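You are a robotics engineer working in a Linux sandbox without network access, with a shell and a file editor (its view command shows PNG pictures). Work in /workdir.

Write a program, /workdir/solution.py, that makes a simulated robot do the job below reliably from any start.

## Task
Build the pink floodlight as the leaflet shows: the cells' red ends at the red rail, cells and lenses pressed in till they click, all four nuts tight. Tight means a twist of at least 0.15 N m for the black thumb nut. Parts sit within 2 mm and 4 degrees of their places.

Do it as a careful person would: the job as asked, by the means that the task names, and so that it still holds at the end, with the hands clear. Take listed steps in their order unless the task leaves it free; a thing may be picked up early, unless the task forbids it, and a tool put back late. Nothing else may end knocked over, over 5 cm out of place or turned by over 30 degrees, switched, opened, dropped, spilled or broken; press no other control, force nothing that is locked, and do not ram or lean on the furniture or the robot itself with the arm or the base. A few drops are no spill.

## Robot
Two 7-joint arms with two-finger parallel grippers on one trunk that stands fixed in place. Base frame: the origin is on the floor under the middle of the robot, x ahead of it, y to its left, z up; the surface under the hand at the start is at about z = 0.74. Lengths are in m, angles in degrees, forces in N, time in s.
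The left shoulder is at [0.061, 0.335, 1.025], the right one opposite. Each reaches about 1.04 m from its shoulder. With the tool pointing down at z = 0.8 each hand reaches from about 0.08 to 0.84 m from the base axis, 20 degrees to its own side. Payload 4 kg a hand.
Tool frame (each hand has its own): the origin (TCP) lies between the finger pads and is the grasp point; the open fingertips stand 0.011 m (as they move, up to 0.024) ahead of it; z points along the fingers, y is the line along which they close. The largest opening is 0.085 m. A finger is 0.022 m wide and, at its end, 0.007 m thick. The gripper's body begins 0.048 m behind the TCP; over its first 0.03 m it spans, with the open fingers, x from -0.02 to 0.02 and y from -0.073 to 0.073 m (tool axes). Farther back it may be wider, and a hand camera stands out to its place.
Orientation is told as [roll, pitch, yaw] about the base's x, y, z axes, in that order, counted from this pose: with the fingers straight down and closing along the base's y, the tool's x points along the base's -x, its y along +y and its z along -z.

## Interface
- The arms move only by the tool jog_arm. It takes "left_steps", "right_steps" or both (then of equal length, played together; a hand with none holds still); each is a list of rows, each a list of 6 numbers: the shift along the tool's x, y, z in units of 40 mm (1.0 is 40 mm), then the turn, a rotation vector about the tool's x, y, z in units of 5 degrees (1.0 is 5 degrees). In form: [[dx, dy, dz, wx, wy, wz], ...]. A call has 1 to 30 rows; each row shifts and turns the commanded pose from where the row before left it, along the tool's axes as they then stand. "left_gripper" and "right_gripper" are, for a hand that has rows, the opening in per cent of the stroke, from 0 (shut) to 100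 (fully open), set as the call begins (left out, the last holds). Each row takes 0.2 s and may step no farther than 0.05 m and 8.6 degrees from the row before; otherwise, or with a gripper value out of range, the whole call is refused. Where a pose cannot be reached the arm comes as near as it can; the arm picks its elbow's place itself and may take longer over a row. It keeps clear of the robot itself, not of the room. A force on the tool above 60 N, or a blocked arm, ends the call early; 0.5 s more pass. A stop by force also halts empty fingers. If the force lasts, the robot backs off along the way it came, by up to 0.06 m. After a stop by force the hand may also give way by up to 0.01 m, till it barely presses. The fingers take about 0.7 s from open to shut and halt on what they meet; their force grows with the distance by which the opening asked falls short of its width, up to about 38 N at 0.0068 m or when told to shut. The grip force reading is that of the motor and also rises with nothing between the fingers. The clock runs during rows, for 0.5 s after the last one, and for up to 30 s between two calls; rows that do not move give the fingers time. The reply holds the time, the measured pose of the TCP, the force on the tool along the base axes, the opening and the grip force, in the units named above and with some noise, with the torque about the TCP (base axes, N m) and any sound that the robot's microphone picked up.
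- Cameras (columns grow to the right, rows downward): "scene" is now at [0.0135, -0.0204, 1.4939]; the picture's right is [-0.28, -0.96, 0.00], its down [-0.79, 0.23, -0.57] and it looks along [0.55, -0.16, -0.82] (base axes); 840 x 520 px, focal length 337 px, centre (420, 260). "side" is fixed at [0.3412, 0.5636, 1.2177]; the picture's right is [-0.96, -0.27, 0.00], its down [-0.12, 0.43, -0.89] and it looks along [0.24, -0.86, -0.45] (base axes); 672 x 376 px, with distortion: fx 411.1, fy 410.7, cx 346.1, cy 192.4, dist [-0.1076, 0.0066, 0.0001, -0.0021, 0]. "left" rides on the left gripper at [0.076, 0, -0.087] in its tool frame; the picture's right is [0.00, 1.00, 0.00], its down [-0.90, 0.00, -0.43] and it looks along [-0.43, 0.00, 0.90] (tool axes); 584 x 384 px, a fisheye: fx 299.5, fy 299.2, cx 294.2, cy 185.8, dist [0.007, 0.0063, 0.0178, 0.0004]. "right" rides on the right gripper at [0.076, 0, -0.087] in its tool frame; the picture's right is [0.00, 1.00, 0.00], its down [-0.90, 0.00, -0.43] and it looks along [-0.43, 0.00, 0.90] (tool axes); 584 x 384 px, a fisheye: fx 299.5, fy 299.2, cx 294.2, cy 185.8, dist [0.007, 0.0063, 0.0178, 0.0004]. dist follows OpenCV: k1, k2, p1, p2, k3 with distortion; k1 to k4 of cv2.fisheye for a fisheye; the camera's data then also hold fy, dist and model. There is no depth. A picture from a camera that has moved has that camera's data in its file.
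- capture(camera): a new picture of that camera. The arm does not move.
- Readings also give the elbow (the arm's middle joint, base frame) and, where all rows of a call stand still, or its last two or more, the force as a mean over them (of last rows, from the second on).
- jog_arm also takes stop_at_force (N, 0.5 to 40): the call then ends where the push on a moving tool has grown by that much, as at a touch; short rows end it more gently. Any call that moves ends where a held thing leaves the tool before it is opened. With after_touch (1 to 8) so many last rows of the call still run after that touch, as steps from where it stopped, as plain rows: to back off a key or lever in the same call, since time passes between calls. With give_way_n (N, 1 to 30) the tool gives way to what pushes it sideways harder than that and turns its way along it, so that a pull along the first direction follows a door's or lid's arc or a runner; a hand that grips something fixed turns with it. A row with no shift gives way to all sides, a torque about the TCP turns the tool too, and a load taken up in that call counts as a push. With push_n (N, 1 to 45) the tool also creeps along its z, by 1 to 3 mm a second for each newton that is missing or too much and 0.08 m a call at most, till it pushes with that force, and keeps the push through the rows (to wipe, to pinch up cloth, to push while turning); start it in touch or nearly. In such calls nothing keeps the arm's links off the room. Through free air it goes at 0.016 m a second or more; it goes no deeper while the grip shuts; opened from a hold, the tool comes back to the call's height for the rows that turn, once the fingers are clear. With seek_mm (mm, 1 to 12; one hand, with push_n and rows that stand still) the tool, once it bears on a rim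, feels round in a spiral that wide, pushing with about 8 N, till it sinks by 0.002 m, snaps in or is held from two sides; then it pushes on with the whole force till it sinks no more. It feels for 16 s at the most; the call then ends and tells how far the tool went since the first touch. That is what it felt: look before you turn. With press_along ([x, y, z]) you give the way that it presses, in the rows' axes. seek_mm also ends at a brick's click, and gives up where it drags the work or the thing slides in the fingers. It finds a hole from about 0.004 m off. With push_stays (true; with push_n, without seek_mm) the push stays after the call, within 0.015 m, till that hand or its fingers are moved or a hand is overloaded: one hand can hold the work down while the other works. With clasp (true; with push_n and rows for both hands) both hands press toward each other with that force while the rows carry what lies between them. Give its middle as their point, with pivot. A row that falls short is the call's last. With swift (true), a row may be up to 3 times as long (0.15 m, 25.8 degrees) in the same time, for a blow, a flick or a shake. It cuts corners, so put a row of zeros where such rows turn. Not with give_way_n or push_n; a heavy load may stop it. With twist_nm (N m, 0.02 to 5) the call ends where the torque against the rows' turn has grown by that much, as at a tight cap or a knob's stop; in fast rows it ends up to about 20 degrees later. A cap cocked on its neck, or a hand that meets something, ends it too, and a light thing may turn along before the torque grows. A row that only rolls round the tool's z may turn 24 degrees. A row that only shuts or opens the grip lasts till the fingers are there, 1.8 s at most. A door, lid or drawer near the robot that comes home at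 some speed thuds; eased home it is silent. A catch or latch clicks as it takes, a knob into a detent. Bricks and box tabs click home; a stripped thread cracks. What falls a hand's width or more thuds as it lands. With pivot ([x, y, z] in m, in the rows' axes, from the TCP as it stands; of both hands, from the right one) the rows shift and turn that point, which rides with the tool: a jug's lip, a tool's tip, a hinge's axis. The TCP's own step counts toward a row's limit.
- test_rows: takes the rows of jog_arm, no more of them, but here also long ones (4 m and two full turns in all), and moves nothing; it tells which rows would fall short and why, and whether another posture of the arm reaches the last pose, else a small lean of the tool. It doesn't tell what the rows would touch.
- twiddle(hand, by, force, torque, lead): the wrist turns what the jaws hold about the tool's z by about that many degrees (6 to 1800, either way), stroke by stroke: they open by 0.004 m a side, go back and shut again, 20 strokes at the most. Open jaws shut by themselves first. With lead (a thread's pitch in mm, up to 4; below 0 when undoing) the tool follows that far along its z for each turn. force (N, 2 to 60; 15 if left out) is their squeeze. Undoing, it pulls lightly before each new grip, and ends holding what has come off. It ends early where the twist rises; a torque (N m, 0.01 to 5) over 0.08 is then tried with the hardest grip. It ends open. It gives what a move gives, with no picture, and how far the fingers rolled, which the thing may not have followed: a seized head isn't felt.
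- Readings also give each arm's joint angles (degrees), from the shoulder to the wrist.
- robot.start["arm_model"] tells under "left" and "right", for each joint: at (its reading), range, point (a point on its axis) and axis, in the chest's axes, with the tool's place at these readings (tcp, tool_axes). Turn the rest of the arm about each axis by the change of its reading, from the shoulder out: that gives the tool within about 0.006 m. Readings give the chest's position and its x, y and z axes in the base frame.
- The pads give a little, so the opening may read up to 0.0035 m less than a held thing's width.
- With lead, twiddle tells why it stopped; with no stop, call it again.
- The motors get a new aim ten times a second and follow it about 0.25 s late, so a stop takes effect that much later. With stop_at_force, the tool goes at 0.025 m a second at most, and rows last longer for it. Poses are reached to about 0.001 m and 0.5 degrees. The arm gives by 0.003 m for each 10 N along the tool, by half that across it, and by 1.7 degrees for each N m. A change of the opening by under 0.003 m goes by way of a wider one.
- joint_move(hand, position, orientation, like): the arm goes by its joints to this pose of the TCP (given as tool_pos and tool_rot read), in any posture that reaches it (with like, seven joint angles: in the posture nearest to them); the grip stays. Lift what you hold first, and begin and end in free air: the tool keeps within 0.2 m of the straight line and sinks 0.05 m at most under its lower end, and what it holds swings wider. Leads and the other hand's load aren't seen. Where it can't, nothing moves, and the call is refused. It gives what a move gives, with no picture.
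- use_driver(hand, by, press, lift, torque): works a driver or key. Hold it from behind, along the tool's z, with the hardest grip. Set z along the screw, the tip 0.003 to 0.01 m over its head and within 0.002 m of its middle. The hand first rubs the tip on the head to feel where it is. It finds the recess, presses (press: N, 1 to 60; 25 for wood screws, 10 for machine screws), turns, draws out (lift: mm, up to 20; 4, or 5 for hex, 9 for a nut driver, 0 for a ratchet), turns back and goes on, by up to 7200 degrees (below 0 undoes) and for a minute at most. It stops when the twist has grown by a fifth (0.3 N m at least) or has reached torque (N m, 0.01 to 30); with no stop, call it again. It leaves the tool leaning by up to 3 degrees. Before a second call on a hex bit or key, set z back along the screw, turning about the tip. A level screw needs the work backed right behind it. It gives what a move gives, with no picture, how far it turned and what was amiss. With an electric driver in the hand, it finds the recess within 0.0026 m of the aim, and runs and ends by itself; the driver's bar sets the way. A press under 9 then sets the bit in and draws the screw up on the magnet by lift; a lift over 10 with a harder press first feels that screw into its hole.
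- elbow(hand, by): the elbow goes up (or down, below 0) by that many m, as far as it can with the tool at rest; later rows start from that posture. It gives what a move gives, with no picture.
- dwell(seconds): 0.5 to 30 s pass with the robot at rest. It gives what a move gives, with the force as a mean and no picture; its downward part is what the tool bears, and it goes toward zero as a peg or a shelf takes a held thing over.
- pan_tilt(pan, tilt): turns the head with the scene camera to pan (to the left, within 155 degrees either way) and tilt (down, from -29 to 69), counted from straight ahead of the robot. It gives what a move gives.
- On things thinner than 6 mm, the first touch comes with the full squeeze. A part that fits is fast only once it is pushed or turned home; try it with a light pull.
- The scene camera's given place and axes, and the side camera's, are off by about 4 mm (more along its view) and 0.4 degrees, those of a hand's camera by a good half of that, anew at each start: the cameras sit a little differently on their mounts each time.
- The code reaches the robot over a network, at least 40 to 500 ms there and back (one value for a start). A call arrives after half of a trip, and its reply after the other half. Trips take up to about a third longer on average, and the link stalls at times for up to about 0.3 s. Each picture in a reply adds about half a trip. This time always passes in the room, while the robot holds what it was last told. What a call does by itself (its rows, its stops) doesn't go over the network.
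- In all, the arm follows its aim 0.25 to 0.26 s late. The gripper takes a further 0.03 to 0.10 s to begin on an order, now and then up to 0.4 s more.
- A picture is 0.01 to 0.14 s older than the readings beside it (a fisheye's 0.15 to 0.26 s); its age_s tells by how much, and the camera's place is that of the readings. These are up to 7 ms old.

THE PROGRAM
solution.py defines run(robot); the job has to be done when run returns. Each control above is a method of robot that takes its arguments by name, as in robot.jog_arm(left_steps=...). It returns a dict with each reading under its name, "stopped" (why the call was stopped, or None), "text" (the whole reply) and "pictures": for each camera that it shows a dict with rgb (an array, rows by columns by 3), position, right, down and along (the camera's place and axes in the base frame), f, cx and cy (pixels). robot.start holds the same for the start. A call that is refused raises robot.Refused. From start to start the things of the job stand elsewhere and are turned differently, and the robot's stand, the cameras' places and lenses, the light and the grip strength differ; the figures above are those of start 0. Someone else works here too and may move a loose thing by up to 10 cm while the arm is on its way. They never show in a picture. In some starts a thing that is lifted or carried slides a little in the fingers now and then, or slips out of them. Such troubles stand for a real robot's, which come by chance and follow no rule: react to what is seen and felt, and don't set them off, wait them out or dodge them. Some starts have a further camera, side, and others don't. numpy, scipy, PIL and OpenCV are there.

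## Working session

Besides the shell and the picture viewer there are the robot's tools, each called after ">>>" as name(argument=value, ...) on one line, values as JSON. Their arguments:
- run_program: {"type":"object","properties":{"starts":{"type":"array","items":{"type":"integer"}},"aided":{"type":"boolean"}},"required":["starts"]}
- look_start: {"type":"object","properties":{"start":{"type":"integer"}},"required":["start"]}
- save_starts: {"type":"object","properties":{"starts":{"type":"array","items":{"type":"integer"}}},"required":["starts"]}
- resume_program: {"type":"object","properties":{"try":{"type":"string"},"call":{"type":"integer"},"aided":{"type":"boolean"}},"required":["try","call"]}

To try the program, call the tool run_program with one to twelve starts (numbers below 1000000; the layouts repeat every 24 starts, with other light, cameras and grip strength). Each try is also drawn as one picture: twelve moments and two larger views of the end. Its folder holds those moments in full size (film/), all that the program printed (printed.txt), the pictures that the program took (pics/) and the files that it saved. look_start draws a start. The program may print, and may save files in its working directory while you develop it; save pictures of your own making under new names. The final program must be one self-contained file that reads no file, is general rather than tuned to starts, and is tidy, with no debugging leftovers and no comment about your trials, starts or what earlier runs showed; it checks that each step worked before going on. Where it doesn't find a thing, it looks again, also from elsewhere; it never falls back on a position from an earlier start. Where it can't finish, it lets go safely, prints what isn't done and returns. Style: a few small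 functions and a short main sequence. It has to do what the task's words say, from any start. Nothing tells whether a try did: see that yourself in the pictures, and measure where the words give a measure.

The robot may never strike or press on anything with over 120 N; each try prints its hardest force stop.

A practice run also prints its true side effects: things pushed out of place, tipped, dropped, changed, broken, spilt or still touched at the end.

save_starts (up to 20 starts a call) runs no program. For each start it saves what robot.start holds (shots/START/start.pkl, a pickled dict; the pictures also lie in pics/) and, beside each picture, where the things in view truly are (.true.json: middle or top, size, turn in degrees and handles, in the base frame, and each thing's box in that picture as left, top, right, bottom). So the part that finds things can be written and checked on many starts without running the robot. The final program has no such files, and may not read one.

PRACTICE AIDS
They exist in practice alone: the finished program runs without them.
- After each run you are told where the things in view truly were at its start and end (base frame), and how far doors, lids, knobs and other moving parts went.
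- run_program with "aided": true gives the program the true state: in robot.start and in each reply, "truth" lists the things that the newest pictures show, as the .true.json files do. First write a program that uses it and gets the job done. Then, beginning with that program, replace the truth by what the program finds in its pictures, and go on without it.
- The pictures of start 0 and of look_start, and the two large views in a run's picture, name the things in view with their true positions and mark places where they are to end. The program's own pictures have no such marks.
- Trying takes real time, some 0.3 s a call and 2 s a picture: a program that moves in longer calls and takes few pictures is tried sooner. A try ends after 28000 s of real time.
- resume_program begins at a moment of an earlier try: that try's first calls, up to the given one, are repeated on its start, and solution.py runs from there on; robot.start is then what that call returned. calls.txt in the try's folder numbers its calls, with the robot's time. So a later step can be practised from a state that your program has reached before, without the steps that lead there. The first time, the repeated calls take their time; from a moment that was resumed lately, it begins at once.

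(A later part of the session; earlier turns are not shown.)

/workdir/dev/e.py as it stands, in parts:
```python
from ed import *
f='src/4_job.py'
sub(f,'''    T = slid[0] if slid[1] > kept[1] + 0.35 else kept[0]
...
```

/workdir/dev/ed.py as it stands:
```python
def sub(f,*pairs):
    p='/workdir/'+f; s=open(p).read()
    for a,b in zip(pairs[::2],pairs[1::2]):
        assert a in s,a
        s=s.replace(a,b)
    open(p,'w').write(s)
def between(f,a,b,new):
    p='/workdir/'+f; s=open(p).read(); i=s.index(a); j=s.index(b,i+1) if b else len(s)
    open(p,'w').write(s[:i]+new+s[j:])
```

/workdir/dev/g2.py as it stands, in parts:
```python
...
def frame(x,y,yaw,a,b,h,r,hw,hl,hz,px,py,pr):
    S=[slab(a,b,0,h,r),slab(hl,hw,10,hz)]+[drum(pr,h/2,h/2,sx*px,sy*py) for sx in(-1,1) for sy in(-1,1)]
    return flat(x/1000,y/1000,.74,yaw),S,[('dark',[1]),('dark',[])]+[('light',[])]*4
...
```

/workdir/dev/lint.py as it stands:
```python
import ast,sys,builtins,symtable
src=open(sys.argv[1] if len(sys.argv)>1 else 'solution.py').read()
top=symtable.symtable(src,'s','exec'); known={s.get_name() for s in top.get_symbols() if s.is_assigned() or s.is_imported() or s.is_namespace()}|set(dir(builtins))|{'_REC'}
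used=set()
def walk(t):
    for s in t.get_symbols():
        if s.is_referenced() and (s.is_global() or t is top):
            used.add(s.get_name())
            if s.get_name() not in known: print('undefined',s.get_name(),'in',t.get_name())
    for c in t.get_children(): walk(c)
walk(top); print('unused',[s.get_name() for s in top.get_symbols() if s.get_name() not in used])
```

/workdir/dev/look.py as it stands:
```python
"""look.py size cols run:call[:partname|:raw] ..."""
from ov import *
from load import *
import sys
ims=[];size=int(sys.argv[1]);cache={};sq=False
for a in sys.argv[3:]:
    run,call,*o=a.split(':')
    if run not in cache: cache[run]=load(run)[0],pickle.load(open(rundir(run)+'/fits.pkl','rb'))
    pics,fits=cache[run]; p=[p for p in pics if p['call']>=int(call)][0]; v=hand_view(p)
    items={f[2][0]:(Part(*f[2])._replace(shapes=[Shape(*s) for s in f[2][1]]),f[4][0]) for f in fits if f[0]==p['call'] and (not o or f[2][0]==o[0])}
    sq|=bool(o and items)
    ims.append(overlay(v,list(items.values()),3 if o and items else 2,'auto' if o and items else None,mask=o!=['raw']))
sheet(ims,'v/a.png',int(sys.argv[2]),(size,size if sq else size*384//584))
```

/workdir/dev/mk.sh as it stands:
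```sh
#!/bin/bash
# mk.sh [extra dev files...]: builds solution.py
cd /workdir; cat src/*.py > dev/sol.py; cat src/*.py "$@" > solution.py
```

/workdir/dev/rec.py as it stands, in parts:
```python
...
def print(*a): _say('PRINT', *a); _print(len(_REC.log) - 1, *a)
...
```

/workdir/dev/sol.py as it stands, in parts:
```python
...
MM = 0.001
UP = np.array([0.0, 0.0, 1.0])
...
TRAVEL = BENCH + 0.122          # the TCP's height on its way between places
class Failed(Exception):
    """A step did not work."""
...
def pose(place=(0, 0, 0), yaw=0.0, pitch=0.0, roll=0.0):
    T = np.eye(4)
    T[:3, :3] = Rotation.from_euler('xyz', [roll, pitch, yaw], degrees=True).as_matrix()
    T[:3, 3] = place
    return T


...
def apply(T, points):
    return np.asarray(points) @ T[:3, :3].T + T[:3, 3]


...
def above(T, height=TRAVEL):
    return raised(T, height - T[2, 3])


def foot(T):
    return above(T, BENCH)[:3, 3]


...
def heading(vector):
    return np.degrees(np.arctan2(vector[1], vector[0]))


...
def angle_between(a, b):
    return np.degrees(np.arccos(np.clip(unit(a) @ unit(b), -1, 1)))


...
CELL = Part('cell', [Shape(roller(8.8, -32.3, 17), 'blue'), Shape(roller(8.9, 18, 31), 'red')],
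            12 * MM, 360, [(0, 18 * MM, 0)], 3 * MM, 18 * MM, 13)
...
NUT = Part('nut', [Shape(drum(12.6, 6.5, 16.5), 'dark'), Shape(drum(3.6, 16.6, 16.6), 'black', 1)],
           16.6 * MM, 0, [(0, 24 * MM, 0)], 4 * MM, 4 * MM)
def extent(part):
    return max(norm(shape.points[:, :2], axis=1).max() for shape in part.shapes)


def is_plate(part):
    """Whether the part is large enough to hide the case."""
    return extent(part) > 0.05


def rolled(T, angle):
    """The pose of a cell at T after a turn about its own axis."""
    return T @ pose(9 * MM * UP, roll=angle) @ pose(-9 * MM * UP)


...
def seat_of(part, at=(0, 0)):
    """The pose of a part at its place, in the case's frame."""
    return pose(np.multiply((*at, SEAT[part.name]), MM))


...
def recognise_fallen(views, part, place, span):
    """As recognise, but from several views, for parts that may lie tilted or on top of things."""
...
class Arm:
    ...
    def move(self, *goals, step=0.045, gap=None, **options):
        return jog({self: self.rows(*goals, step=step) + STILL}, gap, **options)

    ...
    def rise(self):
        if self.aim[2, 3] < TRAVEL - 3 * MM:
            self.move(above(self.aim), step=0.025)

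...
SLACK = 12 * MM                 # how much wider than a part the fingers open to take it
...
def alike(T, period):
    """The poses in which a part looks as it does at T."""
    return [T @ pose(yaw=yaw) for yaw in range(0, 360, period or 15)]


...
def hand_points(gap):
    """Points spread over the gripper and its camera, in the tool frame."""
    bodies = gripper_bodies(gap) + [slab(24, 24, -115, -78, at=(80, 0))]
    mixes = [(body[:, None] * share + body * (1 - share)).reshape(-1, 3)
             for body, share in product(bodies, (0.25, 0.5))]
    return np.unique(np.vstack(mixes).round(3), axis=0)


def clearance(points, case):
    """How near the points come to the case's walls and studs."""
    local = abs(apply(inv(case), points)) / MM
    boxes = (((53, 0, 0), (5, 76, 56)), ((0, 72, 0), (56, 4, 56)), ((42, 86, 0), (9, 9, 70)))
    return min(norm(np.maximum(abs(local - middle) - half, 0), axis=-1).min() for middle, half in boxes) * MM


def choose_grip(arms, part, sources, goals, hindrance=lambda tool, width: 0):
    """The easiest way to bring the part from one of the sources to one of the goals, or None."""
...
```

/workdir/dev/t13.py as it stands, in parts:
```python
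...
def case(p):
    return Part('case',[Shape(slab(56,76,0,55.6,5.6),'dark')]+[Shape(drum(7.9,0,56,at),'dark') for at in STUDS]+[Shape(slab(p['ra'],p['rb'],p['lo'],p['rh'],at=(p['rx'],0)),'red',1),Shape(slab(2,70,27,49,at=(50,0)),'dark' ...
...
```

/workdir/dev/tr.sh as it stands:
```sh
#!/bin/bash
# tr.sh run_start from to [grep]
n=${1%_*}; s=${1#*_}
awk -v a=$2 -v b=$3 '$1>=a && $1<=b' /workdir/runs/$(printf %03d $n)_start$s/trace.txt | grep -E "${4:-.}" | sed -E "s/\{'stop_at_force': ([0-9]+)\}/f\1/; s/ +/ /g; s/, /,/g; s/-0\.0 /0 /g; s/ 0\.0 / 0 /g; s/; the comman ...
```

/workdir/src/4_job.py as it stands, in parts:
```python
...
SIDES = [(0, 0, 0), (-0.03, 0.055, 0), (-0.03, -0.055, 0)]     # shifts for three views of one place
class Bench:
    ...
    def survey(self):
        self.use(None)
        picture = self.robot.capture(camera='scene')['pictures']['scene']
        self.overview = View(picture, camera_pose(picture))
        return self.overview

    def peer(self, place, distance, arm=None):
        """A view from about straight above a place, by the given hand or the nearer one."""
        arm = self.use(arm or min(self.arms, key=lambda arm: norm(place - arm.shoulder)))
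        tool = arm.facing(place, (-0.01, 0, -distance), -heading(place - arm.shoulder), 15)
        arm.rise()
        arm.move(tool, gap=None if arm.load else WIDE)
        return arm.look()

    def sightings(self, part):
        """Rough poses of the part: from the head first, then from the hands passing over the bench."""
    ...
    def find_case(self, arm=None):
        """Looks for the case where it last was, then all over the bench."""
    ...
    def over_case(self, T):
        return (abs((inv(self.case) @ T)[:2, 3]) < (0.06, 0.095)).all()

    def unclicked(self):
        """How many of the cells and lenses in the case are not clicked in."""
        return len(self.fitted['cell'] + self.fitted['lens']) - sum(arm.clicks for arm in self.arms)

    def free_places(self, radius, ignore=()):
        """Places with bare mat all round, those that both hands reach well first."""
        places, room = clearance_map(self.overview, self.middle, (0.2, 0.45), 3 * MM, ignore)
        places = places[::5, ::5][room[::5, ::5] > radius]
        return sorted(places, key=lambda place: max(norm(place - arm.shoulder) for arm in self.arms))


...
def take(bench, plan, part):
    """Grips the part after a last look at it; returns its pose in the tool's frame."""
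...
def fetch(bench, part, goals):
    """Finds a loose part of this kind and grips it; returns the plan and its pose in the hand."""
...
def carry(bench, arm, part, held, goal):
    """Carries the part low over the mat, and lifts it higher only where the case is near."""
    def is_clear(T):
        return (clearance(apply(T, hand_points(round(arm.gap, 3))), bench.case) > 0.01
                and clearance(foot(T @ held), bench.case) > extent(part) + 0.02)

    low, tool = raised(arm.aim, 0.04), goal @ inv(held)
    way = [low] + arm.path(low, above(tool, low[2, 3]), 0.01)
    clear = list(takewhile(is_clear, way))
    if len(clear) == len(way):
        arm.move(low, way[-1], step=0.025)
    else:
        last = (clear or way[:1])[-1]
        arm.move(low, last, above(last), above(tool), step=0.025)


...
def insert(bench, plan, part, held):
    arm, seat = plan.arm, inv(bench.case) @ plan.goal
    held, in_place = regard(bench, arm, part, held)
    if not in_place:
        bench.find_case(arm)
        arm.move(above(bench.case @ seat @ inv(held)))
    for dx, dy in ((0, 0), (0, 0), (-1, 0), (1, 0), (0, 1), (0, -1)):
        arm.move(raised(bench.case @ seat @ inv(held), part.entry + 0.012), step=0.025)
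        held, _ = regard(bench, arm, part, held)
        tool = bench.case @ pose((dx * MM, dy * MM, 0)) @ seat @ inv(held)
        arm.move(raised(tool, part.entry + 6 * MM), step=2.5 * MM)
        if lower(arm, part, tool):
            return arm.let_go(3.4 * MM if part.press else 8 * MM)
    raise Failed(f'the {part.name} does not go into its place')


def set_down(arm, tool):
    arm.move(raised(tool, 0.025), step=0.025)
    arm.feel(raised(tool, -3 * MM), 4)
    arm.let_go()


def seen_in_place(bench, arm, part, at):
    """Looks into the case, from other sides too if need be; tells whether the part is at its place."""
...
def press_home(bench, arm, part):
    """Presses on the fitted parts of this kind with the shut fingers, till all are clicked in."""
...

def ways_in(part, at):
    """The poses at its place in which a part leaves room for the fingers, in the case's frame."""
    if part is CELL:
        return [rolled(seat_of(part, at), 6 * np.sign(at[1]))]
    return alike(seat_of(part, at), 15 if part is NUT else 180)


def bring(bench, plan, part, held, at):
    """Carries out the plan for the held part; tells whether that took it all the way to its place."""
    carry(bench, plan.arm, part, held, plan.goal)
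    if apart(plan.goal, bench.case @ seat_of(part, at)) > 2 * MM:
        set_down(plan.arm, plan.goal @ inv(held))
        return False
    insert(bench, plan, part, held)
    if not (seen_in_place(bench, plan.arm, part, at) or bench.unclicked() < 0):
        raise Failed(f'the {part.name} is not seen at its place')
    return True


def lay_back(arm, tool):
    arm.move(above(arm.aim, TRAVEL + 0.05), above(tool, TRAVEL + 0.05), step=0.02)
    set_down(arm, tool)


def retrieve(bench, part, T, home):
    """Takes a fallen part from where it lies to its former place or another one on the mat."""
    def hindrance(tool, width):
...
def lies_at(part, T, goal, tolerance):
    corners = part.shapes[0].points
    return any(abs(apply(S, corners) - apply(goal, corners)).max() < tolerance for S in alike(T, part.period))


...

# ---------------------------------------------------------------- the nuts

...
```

```bash
cd /workdir && python dev/look.py 480 3 25_4:158:board 25_6:76:cell 25_5:343:frame && dev/tr.sh 25_4 156 164 'fit' | sort -k14 | tail -3; dev/tr.sh 25_6 72 82 'q 0.9|q 1.0' | tail -4;  dev/tr.sh 25_5 341 365 'take|TAKE|jog|PRINT'; dev/tr.sh 25_5 341 350 'fit' | awk 'NR%3==0'
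```

```text
162 fit recognise_fallen board 755.3 15.0 788.9 | -11.4 14.5 -0.5 q 0.98 d [-0. -0. 0.] TRUE 757 17 764 y-178 t19
162 fit recognise_fallen board 755.3 15.0 788.9 | -11.3 14.5 -0.5 q 0.98 d [-1.2 1.5 8.9] TRUE 757 17 764 y-178 t19
162 fit recognise_fallen board 755.3 15.0 788.9 | -11.3 14.5 -0.5 q 0.98 d [-4.2 1.5 28.9] TRUE 757 17 764 y-178 t19
 80 fit recognise_fallen cell 705.3 -33.1 756.9 | 0.2 22.6 -4.8 q 0.94 d [ 0. -0. -0.] TRUE 709 -33 743 y65 t83
 80 fit recognise_fallen cell 705.3 -33.1 756.8 | 0.2 22.5 -4.8 q 0.94 d [ -0.1 1. -43.2] TRUE 709 -33 743 y65 t83
 80 fit recognise_fallen cell 705.3 -33.1 756.8 | 0.2 22.5 -4.8 q 0.94 d [-0. 0. -0.] TRUE 709 -33 743 y65 t83
 80 fit recognise_fallen cell 705.3 -33.1 756.9 | 0.2 22.5 -4.8 q 0.94 d [-0. 0. 0.] TRUE 709 -33 743 y65 t83
341 PRINT dropped frame 4 mm off; trying again
351 fit take frame 752.3 -127.3 807.7 | 0.1 -0.5 -179.5 q 0.07 d [ 0.5 -0.2 0. ] TRUE 752 -128 810 y0 t0
351 PRINT the frame is no longer where it was; trying again
361 fit take frame 753.3 -128.4 809.7 | 0.1 -0.3 -179.9 q 0.51 d [ 1.8 -0.7 -0.1] TRUE 752 -128 810 y0 t0
363 jog r t 574.9 f5 [0.7518,-0.1284,0.8415] [0.2,5.6,-179.9] F [0.9,0.1,0.2] M -0.05 g 0.0245 
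364 TAKE frame right cost 0.6 gap 0.012 real 864
347 fit recognise_fallen frame 751.8 -127.1 807.7 | -0.1 0.6 -0.5 q 0.70 d [-0. 0.1 0.1] TRUE 752 -128 810 y0 t0
```

View /workdir/v/a.png

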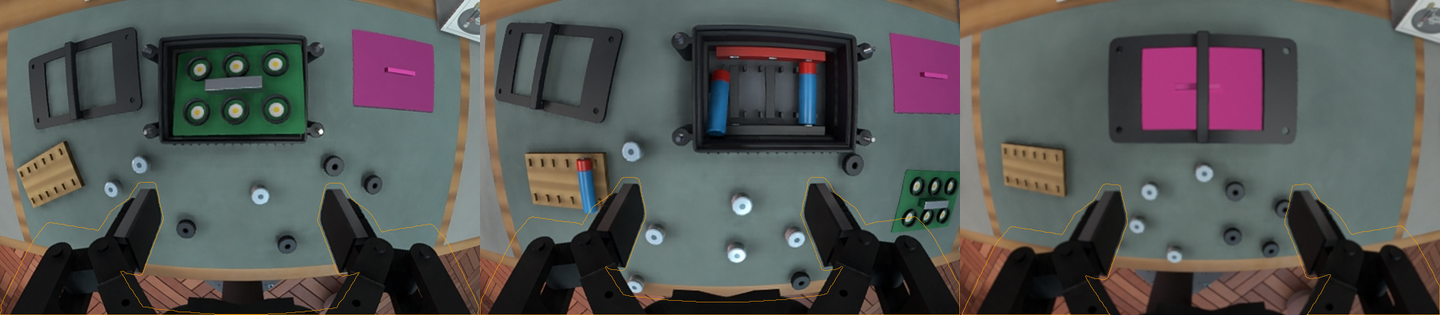

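```bash
cd /workdir/dev && python - <<'E'
from ed import *
f='src/4_job.py'
sub(f,'''        last = (clear or way[:1])[-1]
        arm.move(low, last, above(last), above(tool), step=0.025)
''','''        last, high = (clear or way[:1])[-1], max(TRAVEL, low[2, 3] + 0.035)
        arm.move(low, last, above(last, high), above(tool, high), step=0.025)
''')
between(f,'def lay_back(','# ---------------------------------------------------------------- the nuts','''def lies_at(part, T, goal):
    corners = part.shapes[0].points
    return any(abs(apply(S, corners) - apply(goal, corners)).max() < 3 * MM for S in alike(T, part.period))


def find_fallen(bench, part):
    """The pose of the part that was last held, if it now lies tilted, on something or in the case."""
    arm, place = bench.holder, bench.holder.spot
    if not is_plate(part):
        bench.find_case(arm)
    views = [bench.peer(place + shift, 0.14 + 0.8 * extent(part), arm) for shift in SIDES]
    filled = [bench.case @ seat_of(part, at) for at in bench.fitted[part.name]]
    for T in recognise_fallen(views, part, place, 0.09):
        flat = lies_at(part, T, pose(foot(T), heading(T[:3, 0])))
        astray = not flat if is_plate(part) else bench.over_case(T)
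        if astray and all(norm((T - seat)[:3, 3]) > 0.012 for seat in filled):
            return T
    return None


def retrieve(bench, part, T, home, goals):
    """Grips a fallen part, to lay it on the mat or, failing that, to bring it straight to a goal."""
    def hindrance(tool, width):
        room = clearance(apply(tool, hand_points(width + SLACK)), bench.case) / MM
        return max(0, 5 - room) ** 2 + (angle_between(-UP, tool[:3, 2]) / 15) ** 2 if room else np.inf

    sources = [rolled(T, angle) for angle in range(-24, 25, 6)] if part is CELL else alike(T, part.period)
    bench.survey()
    places = bench.free_places(extent(part) + 0.012)[:3]
    stops = alike(home, 180) + [S for place in places for S in alike(pose(place), 60)]
    for ends in (stops, goals):
        plan = choose_grip(bench.arms, part, sources, ends, hindrance)
        if plan:
            return plan, take(bench, plan, part)
    raise Failed(f'the fallen {part.name} cannot be gripped')


def install(bench, part, at):
    """Brings one part to its place in the case; after a mishap it looks where the part has got to."""
    home, mishap = None, False
    for _ in range(8):
        try:
            fallen = find_fallen(bench, part) if mishap and home is not None else None
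            if fallen is None:
                if mishap:
                    bench.find_case()
                plan, held = fetch(bench, part, ways_in(bench.case, part, at))
                home = plan.source
            elif lies_at(part, fallen, bench.case @ seat_of(part, at)):
                break
            else:
                plan, held = retrieve(bench, part, fallen, home, ways_in(bench.case, part, at))
            mishap = False
            if bring(bench, plan, part, held, at):
                break
        except Failed as trouble:
            print(f'{trouble}; trying again')
            mishap = True
    else:
        raise Failed(f'a {part.name} could not be fitted')
    bench.fitted[part.name].append(at)
    press_home(bench, bench.holder, part)


''')
sub(f,'''def ways_in(part, at):
    """The poses at its place in which a part leaves room for the fingers, in the case's frame."""
    if part is CELL:
        return [rolled(seat_of(part, at), 6 * np.sign(at[1]))]
    return alike(seat_of(part, at), 15 if part is NUT else 180)
''','''def ways_in(case, part, at):
    """The poses at its place in which a part leaves room for the fingers."""
    seat = case @ seat_of(part, at)
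    return [rolled(seat, 6 * np.sign(at[1]))] if part is CELL else alike(seat, 15 if part is NUT else 180)
''',
'''    raise Failed(f'the {part.name} does not go into its place')
''','''    arm.rise()
    carry(bench, arm, part, held, plan.source)
    set_down(arm, plan.source @ inv(held))
    raise Failed(f'the {part.name} does not go into its place')
''')
E
cd .. && grep -n "def insert" -A22 src/4_job.py
```

```text
220:def insert(bench, plan, part, held):
221-    arm, seat = plan.arm, inv(bench.case) @ plan.goal
222-    held, in_place = regard(bench, arm, part, held)
223-    if not in_place:
224-        bench.find_case(arm)
225-        arm.move(above(bench.case @ seat @ inv(held)))
226-    for dx, dy in ((0, 0), (0, 0), (-1, 0), (1, 0), (0, 1), (0, -1)):
227-        arm.move(raised(bench.case @ seat @ inv(held), part.entry + 0.012), step=0.025)
228-        held, _ = regard(bench, arm, part, held)
229-        tool = bench.case @ pose((dx * MM, dy * MM, 0)) @ seat @ inv(held)
230-        arm.move(raised(tool, part.entry + 6 * MM), step=2.5 * MM)
231-        if lower(arm, part, tool):
232-            return arm.let_go(3.4 * MM if part.press else 8 * MM)
233-    arm.rise()
234-    carry(bench, arm, part, held, plan.source)
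235-    set_down(arm, plan.source @ inv(held))
236-    raise Failed(f'the {part.name} does not go into its place')
237-
238-
239-def set_down(arm, tool):
240-    arm.move(raised(tool, 0.025), step=0.025)
241-    arm.feel(raised(tool, -3 * MM), 4)
242-    arm.let_go()
```

```bash
cd /workdir/dev && python - <<'E'
from ed import *
f='src/4_job.py'
sub(f,'''    arm.rise()
    carry(bench, arm, part, held, plan.source)
    set_down(arm, plan.source @ inv(held))
    raise Failed(f'the {part.name} does not go''','''    raise Failed(f'the {part.name} does not go''',
'''            mishap = False
            if bring(''','''            if bring(''')
between(f,'def bring(','def lies_at(','''def bring(bench, plan, part, held, at):
    """Carries out the plan for the held part; tells whether that took it all the way to its place."""
    arm = plan.arm
    carry(bench, arm, part, held, plan.goal)
    if not bench.over_case(plan.goal):
        set_down(arm, plan.goal @ inv(held))
        return False
    try:
        insert(bench, plan, part, held)
    finally:
        if arm.load:
            arm.move(above(arm.aim), above(plan.source @ plan.hold), step=0.025)
            set_down(arm, plan.source @ plan.hold)
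    if not (seen_in_place(bench, arm, part, at) or bench.unclicked() < 0):
        raise Failed(f'the {part.name} is not seen at its place')
    return True


''')
E
cd .. && dev/mk.sh dev/rec.py && python dev/lint.py
```

```text
unused ['_restore']
```

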